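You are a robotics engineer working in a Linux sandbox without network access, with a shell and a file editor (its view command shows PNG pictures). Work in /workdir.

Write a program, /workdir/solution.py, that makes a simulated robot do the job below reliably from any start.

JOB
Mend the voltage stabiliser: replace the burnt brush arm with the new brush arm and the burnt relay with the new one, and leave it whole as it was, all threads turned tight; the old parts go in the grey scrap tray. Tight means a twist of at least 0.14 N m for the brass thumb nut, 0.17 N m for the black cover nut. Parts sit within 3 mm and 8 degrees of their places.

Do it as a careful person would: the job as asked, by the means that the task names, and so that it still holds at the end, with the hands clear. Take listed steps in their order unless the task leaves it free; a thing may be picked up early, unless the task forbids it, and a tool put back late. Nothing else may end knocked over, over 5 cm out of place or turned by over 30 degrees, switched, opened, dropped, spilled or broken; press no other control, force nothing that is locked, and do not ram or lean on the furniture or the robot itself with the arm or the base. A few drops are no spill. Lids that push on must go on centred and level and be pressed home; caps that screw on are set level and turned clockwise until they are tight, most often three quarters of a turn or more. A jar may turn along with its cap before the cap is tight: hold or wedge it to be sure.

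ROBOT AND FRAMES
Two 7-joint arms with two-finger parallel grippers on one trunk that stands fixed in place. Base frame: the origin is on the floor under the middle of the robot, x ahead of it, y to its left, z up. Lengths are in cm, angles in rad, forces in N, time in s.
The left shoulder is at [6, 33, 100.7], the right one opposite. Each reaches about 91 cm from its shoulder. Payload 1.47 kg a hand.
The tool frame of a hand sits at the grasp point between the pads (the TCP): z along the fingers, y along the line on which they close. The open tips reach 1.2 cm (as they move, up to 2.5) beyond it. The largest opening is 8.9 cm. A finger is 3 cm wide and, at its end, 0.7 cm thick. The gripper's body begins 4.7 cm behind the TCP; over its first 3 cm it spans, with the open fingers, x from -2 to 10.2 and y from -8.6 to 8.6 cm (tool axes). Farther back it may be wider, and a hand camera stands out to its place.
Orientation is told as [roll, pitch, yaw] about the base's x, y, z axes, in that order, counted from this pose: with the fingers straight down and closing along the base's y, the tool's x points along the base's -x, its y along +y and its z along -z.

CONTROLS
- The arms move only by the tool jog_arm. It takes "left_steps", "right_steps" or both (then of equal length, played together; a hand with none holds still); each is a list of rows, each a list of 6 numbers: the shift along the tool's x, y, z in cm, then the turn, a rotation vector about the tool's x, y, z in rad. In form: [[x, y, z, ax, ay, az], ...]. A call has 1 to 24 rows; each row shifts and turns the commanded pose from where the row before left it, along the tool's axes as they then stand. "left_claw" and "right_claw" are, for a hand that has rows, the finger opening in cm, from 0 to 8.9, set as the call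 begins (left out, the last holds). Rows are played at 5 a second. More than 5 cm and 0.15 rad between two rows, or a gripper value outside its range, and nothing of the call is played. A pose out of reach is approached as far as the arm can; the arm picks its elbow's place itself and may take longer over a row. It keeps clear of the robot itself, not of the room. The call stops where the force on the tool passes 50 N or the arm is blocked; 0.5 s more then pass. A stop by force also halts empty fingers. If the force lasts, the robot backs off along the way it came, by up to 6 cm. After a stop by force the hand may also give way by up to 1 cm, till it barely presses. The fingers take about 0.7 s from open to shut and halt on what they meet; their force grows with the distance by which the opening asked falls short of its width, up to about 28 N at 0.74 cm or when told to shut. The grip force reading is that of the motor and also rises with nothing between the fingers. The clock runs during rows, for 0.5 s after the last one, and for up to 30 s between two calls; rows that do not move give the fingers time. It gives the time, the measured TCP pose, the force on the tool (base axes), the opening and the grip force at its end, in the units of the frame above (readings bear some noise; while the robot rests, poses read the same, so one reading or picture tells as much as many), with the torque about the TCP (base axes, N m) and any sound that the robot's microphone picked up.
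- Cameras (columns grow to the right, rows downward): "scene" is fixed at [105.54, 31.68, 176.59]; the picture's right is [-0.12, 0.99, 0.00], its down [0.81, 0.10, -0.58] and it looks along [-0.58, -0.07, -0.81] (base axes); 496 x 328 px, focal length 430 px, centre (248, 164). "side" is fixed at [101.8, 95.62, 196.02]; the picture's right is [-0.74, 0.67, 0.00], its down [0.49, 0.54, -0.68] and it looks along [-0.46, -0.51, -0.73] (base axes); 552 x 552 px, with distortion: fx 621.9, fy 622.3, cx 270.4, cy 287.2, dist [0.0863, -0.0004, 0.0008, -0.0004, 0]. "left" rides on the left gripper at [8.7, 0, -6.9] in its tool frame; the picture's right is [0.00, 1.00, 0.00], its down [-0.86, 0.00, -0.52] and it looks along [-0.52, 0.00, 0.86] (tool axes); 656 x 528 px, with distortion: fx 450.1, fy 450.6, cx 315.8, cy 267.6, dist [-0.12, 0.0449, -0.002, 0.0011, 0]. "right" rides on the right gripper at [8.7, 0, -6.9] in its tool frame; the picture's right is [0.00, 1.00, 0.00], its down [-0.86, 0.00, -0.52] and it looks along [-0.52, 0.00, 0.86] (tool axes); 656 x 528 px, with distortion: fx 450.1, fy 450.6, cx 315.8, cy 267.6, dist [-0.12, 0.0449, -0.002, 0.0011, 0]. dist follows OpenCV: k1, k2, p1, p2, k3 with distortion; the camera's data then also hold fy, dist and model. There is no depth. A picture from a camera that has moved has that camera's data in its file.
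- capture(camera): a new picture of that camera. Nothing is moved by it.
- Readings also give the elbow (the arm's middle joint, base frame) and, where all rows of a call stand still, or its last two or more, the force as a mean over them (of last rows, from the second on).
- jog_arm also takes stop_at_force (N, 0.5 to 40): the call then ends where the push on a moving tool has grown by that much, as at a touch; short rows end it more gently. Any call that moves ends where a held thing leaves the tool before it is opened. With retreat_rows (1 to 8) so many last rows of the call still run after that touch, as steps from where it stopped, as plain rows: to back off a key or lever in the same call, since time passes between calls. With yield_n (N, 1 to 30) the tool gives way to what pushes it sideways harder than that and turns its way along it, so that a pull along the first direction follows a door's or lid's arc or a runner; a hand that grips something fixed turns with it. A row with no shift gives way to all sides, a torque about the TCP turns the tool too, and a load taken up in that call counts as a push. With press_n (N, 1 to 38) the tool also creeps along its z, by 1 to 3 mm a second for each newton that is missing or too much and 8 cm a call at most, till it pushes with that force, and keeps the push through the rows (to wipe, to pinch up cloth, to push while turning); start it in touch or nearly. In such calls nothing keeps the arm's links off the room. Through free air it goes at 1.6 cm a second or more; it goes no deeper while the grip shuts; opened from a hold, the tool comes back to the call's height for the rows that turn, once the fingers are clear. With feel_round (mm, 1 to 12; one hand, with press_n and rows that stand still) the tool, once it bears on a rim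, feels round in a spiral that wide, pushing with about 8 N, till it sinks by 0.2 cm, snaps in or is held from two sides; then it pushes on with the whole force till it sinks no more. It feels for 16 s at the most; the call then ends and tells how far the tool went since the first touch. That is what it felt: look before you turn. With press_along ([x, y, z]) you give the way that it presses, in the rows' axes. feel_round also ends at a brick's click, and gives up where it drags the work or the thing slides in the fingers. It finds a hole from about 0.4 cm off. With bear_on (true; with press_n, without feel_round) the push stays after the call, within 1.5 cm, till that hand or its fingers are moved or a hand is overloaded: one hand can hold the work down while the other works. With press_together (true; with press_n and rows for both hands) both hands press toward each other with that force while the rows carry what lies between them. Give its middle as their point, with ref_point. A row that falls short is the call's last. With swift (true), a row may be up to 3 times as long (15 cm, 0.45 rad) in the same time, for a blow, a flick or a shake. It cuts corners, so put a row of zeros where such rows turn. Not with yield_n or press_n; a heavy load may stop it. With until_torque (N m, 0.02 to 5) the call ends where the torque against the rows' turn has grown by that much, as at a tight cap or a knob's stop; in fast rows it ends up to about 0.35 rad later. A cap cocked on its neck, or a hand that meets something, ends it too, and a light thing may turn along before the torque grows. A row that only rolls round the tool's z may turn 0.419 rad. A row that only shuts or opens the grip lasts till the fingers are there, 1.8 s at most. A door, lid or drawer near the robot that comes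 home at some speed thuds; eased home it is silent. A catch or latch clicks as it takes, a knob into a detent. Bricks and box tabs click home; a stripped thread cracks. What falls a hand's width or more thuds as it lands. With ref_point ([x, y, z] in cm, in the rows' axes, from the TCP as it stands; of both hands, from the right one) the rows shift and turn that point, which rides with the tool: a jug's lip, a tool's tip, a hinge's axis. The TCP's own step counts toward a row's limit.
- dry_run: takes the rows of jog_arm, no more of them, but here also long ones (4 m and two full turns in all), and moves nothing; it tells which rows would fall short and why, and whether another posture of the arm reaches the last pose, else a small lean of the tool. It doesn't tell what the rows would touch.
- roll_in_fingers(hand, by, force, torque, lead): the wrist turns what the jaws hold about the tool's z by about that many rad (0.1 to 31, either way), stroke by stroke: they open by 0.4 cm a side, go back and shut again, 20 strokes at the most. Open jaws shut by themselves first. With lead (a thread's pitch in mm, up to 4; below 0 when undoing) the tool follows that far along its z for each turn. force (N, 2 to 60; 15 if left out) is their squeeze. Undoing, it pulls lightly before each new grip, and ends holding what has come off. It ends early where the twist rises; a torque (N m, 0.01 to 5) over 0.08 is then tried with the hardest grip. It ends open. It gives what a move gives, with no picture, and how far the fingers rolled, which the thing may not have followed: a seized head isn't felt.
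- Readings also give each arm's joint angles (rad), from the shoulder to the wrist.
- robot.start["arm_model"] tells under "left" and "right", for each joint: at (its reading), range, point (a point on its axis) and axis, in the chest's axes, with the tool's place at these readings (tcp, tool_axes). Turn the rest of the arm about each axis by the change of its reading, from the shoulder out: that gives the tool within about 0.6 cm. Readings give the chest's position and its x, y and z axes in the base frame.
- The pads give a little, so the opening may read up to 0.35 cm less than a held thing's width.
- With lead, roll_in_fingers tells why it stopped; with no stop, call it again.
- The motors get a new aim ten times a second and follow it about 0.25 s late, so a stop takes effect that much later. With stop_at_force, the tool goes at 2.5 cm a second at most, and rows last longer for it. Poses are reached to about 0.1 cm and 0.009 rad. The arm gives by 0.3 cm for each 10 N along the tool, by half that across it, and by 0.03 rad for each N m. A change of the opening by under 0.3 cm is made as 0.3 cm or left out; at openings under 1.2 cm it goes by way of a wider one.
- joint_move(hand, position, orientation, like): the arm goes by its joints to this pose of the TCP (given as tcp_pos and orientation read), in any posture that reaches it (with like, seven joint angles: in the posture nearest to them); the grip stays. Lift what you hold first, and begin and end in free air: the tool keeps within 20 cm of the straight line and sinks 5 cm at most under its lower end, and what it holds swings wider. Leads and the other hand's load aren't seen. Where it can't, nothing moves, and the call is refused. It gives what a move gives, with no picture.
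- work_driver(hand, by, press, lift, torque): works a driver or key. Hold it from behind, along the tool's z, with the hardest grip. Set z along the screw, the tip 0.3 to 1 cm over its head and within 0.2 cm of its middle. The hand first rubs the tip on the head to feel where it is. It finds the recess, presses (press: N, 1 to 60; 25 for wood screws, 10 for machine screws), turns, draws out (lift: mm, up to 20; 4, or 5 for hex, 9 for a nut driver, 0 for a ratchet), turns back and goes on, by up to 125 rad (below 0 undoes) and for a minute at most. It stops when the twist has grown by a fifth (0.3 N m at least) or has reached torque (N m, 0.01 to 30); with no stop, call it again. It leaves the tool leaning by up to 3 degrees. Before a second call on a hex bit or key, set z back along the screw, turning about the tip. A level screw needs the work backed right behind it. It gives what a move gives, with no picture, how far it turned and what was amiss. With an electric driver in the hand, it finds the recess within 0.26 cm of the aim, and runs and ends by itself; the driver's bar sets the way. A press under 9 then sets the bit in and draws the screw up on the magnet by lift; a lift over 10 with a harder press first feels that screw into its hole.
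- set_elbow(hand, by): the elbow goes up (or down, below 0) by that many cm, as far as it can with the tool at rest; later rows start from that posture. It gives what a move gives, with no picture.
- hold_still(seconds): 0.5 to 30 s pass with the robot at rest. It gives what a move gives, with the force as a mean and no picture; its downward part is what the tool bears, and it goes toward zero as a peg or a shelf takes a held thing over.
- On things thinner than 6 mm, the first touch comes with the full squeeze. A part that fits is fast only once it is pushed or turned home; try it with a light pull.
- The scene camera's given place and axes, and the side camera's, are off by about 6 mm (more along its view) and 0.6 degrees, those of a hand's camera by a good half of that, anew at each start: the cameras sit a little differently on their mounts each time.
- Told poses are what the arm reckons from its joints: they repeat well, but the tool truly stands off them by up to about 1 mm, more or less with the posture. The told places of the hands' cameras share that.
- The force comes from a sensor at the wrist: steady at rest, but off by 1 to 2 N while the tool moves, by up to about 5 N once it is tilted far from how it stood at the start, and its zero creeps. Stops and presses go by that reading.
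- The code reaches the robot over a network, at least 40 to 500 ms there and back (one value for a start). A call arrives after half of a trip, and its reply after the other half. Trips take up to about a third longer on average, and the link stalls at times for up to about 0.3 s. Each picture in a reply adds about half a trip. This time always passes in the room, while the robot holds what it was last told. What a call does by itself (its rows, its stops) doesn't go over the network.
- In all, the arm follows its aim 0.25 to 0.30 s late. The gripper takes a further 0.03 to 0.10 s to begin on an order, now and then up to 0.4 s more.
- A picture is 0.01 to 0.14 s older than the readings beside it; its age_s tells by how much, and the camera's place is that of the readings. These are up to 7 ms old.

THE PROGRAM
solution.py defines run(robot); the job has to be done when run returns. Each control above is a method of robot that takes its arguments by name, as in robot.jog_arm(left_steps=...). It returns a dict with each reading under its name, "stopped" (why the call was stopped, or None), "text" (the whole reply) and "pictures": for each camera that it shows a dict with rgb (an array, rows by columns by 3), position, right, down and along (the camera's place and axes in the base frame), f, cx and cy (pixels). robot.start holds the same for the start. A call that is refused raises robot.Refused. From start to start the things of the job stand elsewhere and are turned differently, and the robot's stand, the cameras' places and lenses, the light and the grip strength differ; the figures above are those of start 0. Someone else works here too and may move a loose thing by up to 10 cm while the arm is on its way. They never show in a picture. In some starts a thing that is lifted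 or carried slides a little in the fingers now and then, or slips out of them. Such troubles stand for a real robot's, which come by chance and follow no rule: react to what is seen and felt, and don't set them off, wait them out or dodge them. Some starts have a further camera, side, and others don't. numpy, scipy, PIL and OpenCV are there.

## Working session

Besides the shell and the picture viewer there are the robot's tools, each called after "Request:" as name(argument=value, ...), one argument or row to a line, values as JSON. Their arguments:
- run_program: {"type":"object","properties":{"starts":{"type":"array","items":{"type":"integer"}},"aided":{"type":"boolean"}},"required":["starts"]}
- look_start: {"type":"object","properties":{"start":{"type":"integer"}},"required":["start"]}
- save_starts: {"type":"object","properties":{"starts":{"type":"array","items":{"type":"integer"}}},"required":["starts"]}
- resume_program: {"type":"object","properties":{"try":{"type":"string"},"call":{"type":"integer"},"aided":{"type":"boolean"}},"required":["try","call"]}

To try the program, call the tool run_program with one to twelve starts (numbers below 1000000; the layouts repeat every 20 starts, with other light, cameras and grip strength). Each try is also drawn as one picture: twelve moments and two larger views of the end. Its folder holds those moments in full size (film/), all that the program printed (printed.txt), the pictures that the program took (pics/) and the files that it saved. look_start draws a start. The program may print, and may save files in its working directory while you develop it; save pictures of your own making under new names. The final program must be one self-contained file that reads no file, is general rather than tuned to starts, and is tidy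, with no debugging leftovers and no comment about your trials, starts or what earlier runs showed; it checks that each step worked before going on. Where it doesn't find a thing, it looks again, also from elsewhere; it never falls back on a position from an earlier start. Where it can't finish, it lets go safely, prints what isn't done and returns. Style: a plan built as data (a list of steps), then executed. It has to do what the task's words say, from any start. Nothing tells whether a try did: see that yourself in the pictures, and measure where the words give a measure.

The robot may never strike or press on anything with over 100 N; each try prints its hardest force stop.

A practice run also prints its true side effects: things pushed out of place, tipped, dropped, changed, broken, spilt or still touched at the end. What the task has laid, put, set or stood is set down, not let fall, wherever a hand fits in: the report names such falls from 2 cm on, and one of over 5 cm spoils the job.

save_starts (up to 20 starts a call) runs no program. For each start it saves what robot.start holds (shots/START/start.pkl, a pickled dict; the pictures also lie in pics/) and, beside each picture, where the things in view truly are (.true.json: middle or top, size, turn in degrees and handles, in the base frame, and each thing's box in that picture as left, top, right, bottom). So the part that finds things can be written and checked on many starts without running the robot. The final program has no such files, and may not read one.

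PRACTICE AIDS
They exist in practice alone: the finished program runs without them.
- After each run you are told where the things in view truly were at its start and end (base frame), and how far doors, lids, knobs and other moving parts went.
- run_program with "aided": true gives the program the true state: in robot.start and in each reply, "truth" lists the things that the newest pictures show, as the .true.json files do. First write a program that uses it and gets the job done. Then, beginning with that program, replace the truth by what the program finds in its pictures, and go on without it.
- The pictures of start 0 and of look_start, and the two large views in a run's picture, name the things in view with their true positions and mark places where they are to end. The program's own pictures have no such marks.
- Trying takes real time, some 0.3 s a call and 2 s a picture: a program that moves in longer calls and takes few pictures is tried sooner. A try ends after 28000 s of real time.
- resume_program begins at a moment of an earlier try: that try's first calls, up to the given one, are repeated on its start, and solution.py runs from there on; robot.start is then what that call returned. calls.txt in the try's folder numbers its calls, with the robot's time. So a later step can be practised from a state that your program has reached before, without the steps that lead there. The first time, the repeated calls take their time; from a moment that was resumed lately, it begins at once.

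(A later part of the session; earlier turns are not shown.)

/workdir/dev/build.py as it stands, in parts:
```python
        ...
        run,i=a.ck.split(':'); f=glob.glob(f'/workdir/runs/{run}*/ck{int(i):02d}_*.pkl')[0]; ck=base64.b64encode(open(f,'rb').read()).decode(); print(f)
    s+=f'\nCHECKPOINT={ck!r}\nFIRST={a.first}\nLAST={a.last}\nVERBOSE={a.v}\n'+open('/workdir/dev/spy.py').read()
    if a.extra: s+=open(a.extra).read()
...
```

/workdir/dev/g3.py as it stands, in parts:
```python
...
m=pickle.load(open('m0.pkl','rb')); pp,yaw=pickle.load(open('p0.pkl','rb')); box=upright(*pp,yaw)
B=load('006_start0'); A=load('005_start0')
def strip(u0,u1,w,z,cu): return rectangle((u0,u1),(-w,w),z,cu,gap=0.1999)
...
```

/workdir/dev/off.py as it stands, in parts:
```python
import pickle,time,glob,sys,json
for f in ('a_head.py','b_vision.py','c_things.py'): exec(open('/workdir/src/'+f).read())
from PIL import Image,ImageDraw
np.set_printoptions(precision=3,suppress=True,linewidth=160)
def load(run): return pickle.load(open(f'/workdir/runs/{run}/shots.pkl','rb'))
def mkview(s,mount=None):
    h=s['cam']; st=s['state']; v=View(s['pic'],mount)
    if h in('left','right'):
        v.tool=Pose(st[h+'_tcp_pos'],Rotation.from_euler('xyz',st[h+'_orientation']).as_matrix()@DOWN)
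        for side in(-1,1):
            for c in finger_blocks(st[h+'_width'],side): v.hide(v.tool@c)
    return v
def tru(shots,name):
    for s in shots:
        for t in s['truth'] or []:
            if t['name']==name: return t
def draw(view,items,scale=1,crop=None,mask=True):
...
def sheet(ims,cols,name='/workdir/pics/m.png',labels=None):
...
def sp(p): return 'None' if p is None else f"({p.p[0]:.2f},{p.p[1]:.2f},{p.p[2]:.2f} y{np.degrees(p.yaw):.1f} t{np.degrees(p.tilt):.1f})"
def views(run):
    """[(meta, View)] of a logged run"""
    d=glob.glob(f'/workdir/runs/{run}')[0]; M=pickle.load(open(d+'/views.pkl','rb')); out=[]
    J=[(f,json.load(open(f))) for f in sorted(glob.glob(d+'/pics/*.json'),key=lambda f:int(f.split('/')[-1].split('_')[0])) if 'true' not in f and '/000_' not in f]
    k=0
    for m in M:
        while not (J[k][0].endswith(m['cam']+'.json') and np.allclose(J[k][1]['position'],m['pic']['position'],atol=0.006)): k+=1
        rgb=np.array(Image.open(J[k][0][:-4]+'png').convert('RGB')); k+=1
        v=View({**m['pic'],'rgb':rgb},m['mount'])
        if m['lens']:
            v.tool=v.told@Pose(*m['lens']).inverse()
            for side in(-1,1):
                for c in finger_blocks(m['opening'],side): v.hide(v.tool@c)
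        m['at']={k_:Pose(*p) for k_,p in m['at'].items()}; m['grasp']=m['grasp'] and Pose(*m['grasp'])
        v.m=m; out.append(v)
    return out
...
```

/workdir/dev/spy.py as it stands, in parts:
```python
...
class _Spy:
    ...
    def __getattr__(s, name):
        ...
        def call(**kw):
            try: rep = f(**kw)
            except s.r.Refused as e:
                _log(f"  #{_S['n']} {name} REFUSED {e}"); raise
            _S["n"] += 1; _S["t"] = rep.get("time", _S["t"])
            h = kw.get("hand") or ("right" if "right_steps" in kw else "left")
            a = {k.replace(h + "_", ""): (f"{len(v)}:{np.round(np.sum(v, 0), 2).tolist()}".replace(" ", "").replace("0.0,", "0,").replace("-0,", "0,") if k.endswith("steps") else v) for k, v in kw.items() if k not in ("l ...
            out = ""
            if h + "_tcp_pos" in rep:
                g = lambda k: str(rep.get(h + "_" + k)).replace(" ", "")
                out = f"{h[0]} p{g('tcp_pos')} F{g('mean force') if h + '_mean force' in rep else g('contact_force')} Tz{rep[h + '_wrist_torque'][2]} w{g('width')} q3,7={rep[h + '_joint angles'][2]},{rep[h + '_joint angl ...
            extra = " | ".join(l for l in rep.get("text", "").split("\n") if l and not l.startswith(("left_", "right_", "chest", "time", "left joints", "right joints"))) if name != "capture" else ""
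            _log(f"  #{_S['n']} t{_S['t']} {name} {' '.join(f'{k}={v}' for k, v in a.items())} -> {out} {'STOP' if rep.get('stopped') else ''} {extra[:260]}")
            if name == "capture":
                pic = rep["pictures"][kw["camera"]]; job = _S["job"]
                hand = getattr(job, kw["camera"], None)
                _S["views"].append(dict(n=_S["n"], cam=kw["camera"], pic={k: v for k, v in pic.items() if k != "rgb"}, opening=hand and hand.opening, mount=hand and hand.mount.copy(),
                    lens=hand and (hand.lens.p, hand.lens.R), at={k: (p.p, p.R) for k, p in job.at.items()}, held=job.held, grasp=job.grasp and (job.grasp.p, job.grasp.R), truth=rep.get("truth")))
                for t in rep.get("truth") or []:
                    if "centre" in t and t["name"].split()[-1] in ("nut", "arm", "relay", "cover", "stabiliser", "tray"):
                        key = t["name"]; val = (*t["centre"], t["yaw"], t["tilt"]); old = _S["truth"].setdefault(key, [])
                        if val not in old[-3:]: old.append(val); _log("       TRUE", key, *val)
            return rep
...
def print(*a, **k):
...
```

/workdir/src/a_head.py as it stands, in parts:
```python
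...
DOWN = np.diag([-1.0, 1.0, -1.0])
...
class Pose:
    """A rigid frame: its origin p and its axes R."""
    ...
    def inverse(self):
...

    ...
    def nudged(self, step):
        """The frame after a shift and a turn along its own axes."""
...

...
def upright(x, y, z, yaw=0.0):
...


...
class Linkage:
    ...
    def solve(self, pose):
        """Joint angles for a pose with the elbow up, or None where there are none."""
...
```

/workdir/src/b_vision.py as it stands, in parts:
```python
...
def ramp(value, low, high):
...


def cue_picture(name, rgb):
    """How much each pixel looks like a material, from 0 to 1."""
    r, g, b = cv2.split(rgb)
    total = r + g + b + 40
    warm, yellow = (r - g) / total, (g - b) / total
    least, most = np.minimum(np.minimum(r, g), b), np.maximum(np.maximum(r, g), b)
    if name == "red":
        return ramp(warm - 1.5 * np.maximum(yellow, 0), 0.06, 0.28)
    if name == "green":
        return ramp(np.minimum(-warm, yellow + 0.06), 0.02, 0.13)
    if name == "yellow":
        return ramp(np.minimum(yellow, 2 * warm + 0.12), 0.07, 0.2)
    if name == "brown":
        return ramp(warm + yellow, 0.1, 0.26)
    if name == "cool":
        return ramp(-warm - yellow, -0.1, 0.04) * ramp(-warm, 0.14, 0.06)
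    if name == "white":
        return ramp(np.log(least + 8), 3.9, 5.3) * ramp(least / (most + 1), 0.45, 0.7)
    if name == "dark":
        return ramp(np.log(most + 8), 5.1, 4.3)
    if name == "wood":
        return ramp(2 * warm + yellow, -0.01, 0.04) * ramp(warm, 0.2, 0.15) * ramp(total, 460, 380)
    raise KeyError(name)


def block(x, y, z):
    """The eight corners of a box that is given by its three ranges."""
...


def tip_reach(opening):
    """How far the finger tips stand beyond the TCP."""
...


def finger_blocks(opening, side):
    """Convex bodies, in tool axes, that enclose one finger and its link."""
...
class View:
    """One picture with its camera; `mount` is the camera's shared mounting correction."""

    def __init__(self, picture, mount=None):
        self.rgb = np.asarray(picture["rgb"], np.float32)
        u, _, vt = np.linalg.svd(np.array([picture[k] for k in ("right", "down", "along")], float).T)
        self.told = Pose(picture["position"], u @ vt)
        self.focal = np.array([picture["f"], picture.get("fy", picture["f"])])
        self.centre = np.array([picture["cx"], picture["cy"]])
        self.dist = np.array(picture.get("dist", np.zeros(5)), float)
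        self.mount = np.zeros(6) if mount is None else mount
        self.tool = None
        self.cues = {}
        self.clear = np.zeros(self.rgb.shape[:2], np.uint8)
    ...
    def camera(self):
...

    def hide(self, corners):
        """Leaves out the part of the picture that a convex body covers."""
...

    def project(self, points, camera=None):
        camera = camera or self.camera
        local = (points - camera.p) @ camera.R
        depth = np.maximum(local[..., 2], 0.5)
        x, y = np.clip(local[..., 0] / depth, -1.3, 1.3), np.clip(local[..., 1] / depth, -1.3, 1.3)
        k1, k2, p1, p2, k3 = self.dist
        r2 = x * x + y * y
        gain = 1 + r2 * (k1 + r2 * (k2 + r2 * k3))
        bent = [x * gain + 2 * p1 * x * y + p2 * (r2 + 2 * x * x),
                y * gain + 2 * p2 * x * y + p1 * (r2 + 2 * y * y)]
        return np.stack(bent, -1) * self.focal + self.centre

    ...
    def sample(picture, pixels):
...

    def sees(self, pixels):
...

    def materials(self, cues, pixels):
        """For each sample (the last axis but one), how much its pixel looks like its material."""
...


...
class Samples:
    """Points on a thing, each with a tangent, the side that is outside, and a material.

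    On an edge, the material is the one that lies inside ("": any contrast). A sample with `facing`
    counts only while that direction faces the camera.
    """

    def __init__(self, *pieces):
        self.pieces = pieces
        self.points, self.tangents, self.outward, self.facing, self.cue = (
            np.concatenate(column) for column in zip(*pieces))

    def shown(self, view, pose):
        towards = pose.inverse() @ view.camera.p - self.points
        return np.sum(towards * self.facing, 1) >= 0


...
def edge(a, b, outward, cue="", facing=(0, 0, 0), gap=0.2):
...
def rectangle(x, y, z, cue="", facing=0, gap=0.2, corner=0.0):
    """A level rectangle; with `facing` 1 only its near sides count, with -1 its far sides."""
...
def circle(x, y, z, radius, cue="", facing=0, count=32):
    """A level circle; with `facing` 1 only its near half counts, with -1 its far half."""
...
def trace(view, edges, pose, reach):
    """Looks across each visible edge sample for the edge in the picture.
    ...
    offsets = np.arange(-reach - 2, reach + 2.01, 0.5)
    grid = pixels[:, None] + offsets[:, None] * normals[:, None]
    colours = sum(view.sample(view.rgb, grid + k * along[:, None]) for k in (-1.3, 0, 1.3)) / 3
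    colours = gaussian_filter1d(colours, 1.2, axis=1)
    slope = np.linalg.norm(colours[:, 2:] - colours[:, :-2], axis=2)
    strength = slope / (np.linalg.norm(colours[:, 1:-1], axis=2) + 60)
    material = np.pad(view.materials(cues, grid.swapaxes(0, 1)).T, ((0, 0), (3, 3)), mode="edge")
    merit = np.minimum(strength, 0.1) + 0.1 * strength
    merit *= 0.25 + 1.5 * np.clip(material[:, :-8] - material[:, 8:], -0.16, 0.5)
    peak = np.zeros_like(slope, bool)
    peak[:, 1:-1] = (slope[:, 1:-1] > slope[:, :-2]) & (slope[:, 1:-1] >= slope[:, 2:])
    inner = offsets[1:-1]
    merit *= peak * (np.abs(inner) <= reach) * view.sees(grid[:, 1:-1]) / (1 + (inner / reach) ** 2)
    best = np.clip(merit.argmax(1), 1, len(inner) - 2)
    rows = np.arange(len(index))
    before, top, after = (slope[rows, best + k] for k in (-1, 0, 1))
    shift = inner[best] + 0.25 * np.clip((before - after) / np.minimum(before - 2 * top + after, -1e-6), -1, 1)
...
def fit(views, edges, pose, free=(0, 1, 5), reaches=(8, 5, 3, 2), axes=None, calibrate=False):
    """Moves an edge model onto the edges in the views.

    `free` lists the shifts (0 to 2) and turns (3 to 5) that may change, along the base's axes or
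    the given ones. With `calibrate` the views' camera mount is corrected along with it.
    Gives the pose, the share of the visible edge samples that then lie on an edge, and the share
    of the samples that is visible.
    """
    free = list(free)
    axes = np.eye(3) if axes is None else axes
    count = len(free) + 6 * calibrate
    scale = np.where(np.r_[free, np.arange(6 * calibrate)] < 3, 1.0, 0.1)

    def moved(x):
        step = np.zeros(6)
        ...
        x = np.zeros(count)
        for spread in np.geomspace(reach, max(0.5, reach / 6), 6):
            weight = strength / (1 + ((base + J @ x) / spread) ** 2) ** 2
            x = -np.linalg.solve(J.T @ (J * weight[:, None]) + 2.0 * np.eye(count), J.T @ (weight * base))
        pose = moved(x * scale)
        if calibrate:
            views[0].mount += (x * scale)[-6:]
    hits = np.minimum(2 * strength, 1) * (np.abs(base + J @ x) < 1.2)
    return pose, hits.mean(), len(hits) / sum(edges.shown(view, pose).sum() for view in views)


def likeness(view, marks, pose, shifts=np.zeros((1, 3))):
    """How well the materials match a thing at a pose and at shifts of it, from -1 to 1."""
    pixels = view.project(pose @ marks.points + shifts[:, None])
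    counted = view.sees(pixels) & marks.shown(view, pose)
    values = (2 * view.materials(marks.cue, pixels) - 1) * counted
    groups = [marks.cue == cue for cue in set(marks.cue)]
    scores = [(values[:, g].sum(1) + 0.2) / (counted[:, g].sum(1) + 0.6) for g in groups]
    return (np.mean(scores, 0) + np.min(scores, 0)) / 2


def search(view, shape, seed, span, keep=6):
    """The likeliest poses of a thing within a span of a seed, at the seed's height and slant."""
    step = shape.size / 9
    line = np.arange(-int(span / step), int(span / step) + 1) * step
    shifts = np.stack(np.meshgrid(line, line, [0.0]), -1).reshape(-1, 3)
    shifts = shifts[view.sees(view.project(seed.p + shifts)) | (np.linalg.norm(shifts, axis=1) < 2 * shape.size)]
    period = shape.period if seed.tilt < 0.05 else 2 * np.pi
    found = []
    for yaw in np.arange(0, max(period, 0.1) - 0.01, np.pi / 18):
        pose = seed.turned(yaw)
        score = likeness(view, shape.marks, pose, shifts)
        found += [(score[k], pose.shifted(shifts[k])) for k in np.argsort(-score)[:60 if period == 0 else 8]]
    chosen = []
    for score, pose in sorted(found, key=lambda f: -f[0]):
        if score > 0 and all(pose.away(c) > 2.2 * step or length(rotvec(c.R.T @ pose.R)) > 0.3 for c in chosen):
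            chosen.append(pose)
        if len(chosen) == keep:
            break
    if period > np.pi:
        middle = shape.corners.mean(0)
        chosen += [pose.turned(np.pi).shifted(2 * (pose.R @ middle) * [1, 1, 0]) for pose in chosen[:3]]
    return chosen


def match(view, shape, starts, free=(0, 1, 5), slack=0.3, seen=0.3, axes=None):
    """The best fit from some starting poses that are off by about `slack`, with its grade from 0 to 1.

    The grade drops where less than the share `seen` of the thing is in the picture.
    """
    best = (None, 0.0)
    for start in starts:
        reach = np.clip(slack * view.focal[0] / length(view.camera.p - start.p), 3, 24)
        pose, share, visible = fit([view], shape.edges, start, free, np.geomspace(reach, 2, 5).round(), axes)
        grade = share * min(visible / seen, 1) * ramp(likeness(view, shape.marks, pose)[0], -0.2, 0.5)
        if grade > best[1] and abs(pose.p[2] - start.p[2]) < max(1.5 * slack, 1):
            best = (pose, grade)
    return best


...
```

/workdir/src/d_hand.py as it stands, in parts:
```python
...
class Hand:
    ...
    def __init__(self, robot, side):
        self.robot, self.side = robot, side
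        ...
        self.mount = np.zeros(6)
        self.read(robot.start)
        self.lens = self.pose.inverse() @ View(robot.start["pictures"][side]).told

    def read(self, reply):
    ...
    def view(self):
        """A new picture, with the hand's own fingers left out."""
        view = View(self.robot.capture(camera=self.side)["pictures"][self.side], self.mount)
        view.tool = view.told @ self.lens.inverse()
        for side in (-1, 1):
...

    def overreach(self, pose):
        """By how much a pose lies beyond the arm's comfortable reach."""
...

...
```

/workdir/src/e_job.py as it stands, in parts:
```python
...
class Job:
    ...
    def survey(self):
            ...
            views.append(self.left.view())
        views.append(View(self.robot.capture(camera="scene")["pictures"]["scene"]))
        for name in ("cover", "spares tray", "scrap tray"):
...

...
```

```bash
cd /workdir/src; python - <<'E'
s=open('b_vision.py').read()
# balance
s=s.replace('''    """One picture with its camera; `mount` is the camera's shared mounting correction."""

    def __init__(self, picture, mount=None):
        self.rgb = np.asarray(picture["rgb"], np.float32)
''','''    """One picture with its camera; `mount` corrects the camera's told place, and `gain` its colours."""

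    def __init__(self, picture, mount=None, gain=1.0):
        self.rgb = (np.asarray(picture["rgb"]) * gain).astype(np.float32)
''')
a=s.index('    if name == "red":'); b=s.index('    raise KeyError(name)')
s=s[:a]+'''    if name == "red":
        return ramp(warm - 1.5 * np.maximum(yellow, 0), 0.02, 0.22)
    if name == "green":
        return ramp(np.minimum(-warm, yellow + 0.04), 0.02, 0.13)
    if name == "yellow":
        return ramp(np.minimum(yellow, 2 * warm + 0.14), 0.09, 0.22)
    if name == "brown":
        return ramp(warm + yellow, 0.13, 0.28)
    if name == "cool":
        return ramp(warm + yellow, 0.09, 0.01) * ramp(-warm, 0.14, 0.06)
    if name == "white":
        return ramp(np.log(least + 8), 3.9, 5.1) * ramp(least / (most + 1), 0.5, 0.75)
    if name == "dark":
        return ramp(np.log(most + 8), 5.1, 4.3)
    if name == "wood":
        return ramp(warm + yellow, 0.01, 0.04) * ramp(warm, 0.2, 0.15) * ramp(total, 460, 380)
'''+s[b:]
s=s.replace('''    def project(self''','''    def hide_fingers(self, tool, opening):
        self.tool = tool
        for side in (-1, 1):
            for corners in finger_blocks(opening, side):
                self.hide(tool @ corners)
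        return self

    def project(self''')
# occluders
s=s.replace('''    counts only while that direction faces the camera.
    """

    def __init__(self, *pieces):
        self.pieces = pieces
''','''    counts only while that direction faces the camera, and none counts behind one of the `solids`.
    """

    def __init__(self, *pieces, solids=()):
        self.pieces, self.solids = pieces, solids
''')
s=s.replace('''        return np.sum(towards * self.facing, 1) >= 0
''','''        shown = np.sum(towards * self.facing, 1) >= 0
        for corners in self.solids:
            ends = (corners[[0, -1], None] - self.points) / (towards + 1e-9)
            enters, leaves = ends.min(0).max(1), ends.max(0).min(1)
            shown &= (enters > leaves) | (enters < 0.01)
        return shown
''')
s=s.replace('''    merit *= 0.25 + 1.5 * np.clip(material[:, :-8] - material[:, 8:], -0.16, 0.5)''','''    merit *= np.clip(0.25 + 1.5 * (material[:, :-8] - material[:, 8:]), 0, 1)''')
s=s.replace('''    Gives the pose, the share of the visible edge samples that then lie on an edge, and the share
    of the samples that is visible.''','''    Gives the pose, how well edges support it (from 0 to 1, mostly by its least certain direction),
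    and the share of the samples that is visible.''')
s=s.replace('''    return pose, hits.mean(), len(hits) / sum(edges.shown(view, pose).sum() for view in views)''','''    J = J[:, [k for k, axis in enumerate(free) if axis in (0, 1, 5)]]
    total = J.T @ J
    total += 0.01 * np.diag(np.diag(total)) + 1e-6 * np.eye(len(total))
    total[:2, :2] += 0.004 * np.trace(total[:2, :2]) * np.eye(2)
    weakest = np.linalg.eigvals(np.linalg.solve(total, J.T @ (J * hits[:, None]))).real.min()
    return pose, 0.7 * weakest + 0.3 * hits.mean(), len(hits) / sum(edges.shown(view, pose).sum() for view in views)''')
a=s.index('def likeness('); b=s.index('def search(')
s=s[:a]+'''def likeness(view, marks, pose, shifts=np.zeros((1, 3)), seen=0.0):
    """How well the materials match a thing at a pose and at shifts of it, from -1 to 1."""
    pixels = view.project(pose @ marks.points + shifts[:, None])
    shown = marks.shown(view, pose)
    counted = view.sees(pixels) & shown
    values = (2 * view.materials(marks.cue, pixels) - 1) * counted
    groups = [(marks.cue == cue) & shown for cue in set(marks.cue)]
    scores = [(values[:, g].sum(1) + 0.2) / (np.maximum(counted[:, g].sum(1), seen * g.sum()) + 0.5) for g in groups]
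    return (np.mean(scores, 0) + np.min(scores, 0)) / 2


'''+s[b:]
s=s.replace("score = likeness(view, shape.marks, pose, shifts)","score = likeness(view, shape.marks, pose, shifts, 0.8)")
s=s.replace('''    shifts = shifts[view.sees(view.project(seed.p + shifts)) | (np.linalg.norm(shifts, axis=1) < 2 * shape.size)]
''','''    shifts = shifts[view.sees(view.project(seed.p + shifts)) | (np.linalg.norm(shifts, axis=1) < 2 * shape.size)]
''')
s=s.replace('''        pose, share, visible = fit([view], shape.edges, start, free, np.geomspace(reach, 2, 5).round(), axes)''','''        pose, share, visible = fit([view], shape.edges, start, free, np.geomspace(reach, 2, 5).round(), axes)''')
s=s.replace('''    best = (None, 0.0)
    for start in starts:''','''    best = (None, 0.0)
    free = [axis for axis in free if axis != 5 or shape.period]
    for start in starts:''')
s+='''

def grey_gain(pixels, level):
    """The gain for each colour that brings pixels of a grey thing to a neutral level."""
    return level / np.maximum(np.median(pixels, 0), 5)


def room_view(picture):
    """A view of a fixed camera, balanced on the grey floor and walls."""
    pixels = np.asarray(picture["rgb"], float).reshape(-1, 3)
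    grey = pixels[(np.ptp(pixels, axis=1) < 0.2 * pixels.max(1)) & (pixels.max(1) > np.median(pixels.max(1)))]
    return View(picture, gain=grey_gain(grey, 170) if len(grey) else 1.0)
'''
open('b_vision.py','w').write(s)
s=open('d_hand.py').read()
s=s.replace('''        self.lens = self.pose.inverse() @ View(robot.start["pictures"][side]).told
''','''        first = View(robot.start["pictures"][side])
        self.lens = self.pose.inverse() @ first.told
        backs = block((-0.8, 0.8), (self.opening / 2 + 0.5, self.opening / 2 + 0.7), tip_reach(self.opening) - np.array([1.5, 3]))
        pixels = first.project(self.pose @ np.r_[backs, backs * [1, -1, 1]])
        self.gain = grey_gain(first.sample(cv2.blur(first.rgb, (7, 7)), pixels), 50)
''')
a=s.index('        view = View(self.robot.capture'); b=s.index('    def overreach')
s=s[:a]+'''        view = View(self.robot.capture(camera=self.side)["pictures"][self.side], self.mount, self.gain)
        return view.hide_fingers(view.told @ self.lens.inverse(), self.opening)

'''+s[b:]
open('d_hand.py','w').write(s)
s=open('e_job.py').read()
s=s.replace('''View(self.robot.capture(camera="scene")["pictures"]["scene"])''','''room_view(self.robot.capture(camera="scene")["pictures"]["scene"])''')
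open('e_job.py','w').write(s)
s=open('/workdir/dev/off.py').read()
s=s.replace("for f in ('a_head.py','b_vision.py','c_things.py')","for f in ('a_head.py','b_vision.py','c_things.py','d_hand.py')")
a=s.index("def mkview"); b=s.index("def tru(")
s=s[:a]+'''import types
def gain_of(d,cam):
    j=json.load(open(f'{d}/pics/000_{cam}.json')); rgb=np.array(Image.open(f'{d}/pics/000_{cam}.png').convert('RGB'))
    v=View({**j,'rgb':rgb}); cam_in_tool=Pose([8.7,0,-6.9],np.array([[0,1,0],[-.857,0,-.516],[-.516,0,.857]]).T); tool=v.told@cam_in_tool.inverse()
    backs=block((-0.8,0.8),(4.45+0.5,4.45+0.7),1.25-np.array([1.5,3])); px=v.project(tool@np.r_[backs,backs*[1,-1,1]])
    return grey_gain(v.sample(cv2.blur(v.rgb,(7,7)),px),50)
def mkview(s,mount=None,run='007_start0'):
    h=s['cam']; st=s['state']
    if h not in('left','right'): return room_view(s['pic'])
    v=View(s['pic'],mount,gain_of('/workdir/runs/'+run,h))
    return v.hide_fingers(Pose(st[h+'_tcp_pos'],Rotation.from_euler('xyz',st[h+'_orientation']).as_matrix()@DOWN),st[h+'_width'])
'''+s[b:]
a=s.index("        v=View({**m['pic']"); b=s.index("        m['at']=")
s=s[:a]+'''        if m['lens']:
            v=View({**m['pic'],'rgb':rgb},m['mount'],m['gain'] if 'gain' in m else gain_of(d,m['cam'])); v.hide_fingers(v.told@Pose(*m['lens']).inverse(),m['opening'])
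        else: v=room_view({**m['pic'],'rgb':rgb})
'''+s[b:]
s+='''
def fitgeom(views,make,g,pose,free=(0,1,5),reaches=(6,4,3,2,2),calibrate=False,fixed=()):
    from scipy.optimize import least_squares
    keys=[k for k in g if k not in fixed]; free=list(free); g=dict(g)
    for reach in reaches:
        o=make(**g); tr=[trace(v,o,pose,reach) for v in views]; n=len(o.points)
        def un(x):
            gg={**g,**{k:g[k]+d for k,d in zip(keys,x)}}
            st=np.zeros(6); st[free]=x[len(keys):len(keys)+len(free)]
            return gg,pose.nudged(st)
        def res(x):
            gg,p=un(x); pts=make(**gg).points
            if len(pts)!=n: pts=o.points
            return np.concatenate([w*np.sum(nn*(v.project(p@pts[i],v.told.nudged(v.mount+(x[-6:] if calibrate else 0)))-f),1) for v,(i,f,nn,w) in zip(views,tr)]+[x*0.5])
        r=least_squares(res,np.zeros(len(keys)+len(free)+6*calibrate),loss='cauchy',f_scale=max(.4,reach/6),diff_step=None)
        g,pose=un(r.x)
        if calibrate: views[0].mount+=r.x[-6:]
    return {k:round(float(v),3) for k,v in g.items()},pose,np.median(np.abs(r.fun))
'''
open('/workdir/dev/off.py','w').write(s)
s=open('/workdir/dev/spy.py').read()
s=s.replace("opening=hand and hand.opening,","opening=hand and hand.opening, gain=hand and hand.gain,")
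open('/workdir/dev/spy.py','w').write(s)
E
cd ../dev; cat > g7.py <<'E'
from off import *
m=pickle.load(open('m0.pkl','rb')); pp,yaw=pickle.load(open('p0.pkl','rb')); box=upright(*pp,yaw)
B=load('006_start0'); A=load('005_start0')
V=[mkview(a,m) for a in A[3:10]+[B[k] for k in(0,1,3,5,6,8,9,10,11)]]
SOL=[block((-8.2,8.2),(-6,-5.7),(0,8.8)),block((-8.2,8.2),(5.7,6),(0,8.8)),block((-5.8,0.6),(-2.8,3.6),(0,4.9))]
def ch(L,zf,pu0,pu1,pv0,pv1,pz,Ro,zo,R,zt,ri,zi):
    P=[piece for y in ((-6,-5.7),(5.7,6)) for piece in rectangle((-8.2,8.2),y,8.8,"white",gap=0.8)]
    for e in(1,-1):
        P+=[edge((e*L,-5.7,zf),(e*L,5.7,zf),(e,0,0),'white',(-e,0,0),0.5)]
        for s in(1,-1): P+=[edge((e*L,s*5.7,1),(e*L,s*5.7,8.8),(e,0,0),'white',(-e,0,0),0.5)]
    P+=rectangle((pu0,pu1),(pv0,pv1),pz,'green',0,0.499)
    P+=[circle(-2.6,.4,zo,Ro,'brown',-1,40),circle(-2.6,.4,zt,R,'',0,40),circle(-2.6,.4,zi,ri,'-brown',-1,32)]
    return Samples(*P,solids=SOL)
g=dict(L=8.2,zf=0.9,pu0=2.1,pu1=7.9,pv0=-3.3,pv1=3.3,pz=1.3,Ro=4.0,zo=5.0,R=2.88,zt=5.02,ri=1.6,zi=5.6)
g,p,e=fitgeom(V,ch,g,box,reaches=(12,8,6,4,3,2)); print(g,e,sp(p),sp(box))
sheet([draw(V[k],[(ch(**g),p)],1.2,400,False) for k in(1,3,14)],3)
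for r in ('009_start1','009_start2','009_start3'): print([np.round(v.rgb.mean((0,1))) for v in views(r)[:5]], gain_of('/workdir/runs/'+r,'left'))
E
python g7.py
```

```text
{'L': 8.183, 'zf': 0.842, 'pu0': 2.192, 'pu1': 7.732, 'pv0': -3.214, 'pv1': 2.795, 'pz': 1.259, 'Ro': 4.02, 'zo': 4.552, 'R': 2.877, 'zt': 5.013, 'ri': 1.705, 'zi': 5.528} 0.32339340056917754 (60.12,27.80,76.00 y-65.0 t0.0) (60.12,27.81,76.00 y-65.0 t0.0)
[array([137., 139., 138.], dtype=float32), array([113., 104.,  97.], dtype=float32), array([128., 114., 108.], dtype=float32), array([113., 107.,  97.], dtype=float32), array([114., 109., 114.], dtype=float32)] [1.353 1.334 1.191]
[array([119., 119., 102.], dtype=float32), array([121., 118., 109.], dtype=float32), array([121., 117., 111.], dtype=float32), array([147., 138., 125.], dtype=float32), array([112., 107., 104.], dtype=float32)] [1.349 1.504 1.462]
[array([140., 145., 135.], dtype=float32), array([138., 122., 106.], dtype=float32), array([169., 146., 130.], dtype=float32), array([147., 136., 115.], dtype=float32), array([134., 130., 117.], dtype=float32)] [1.706 1.818 1.729]
```

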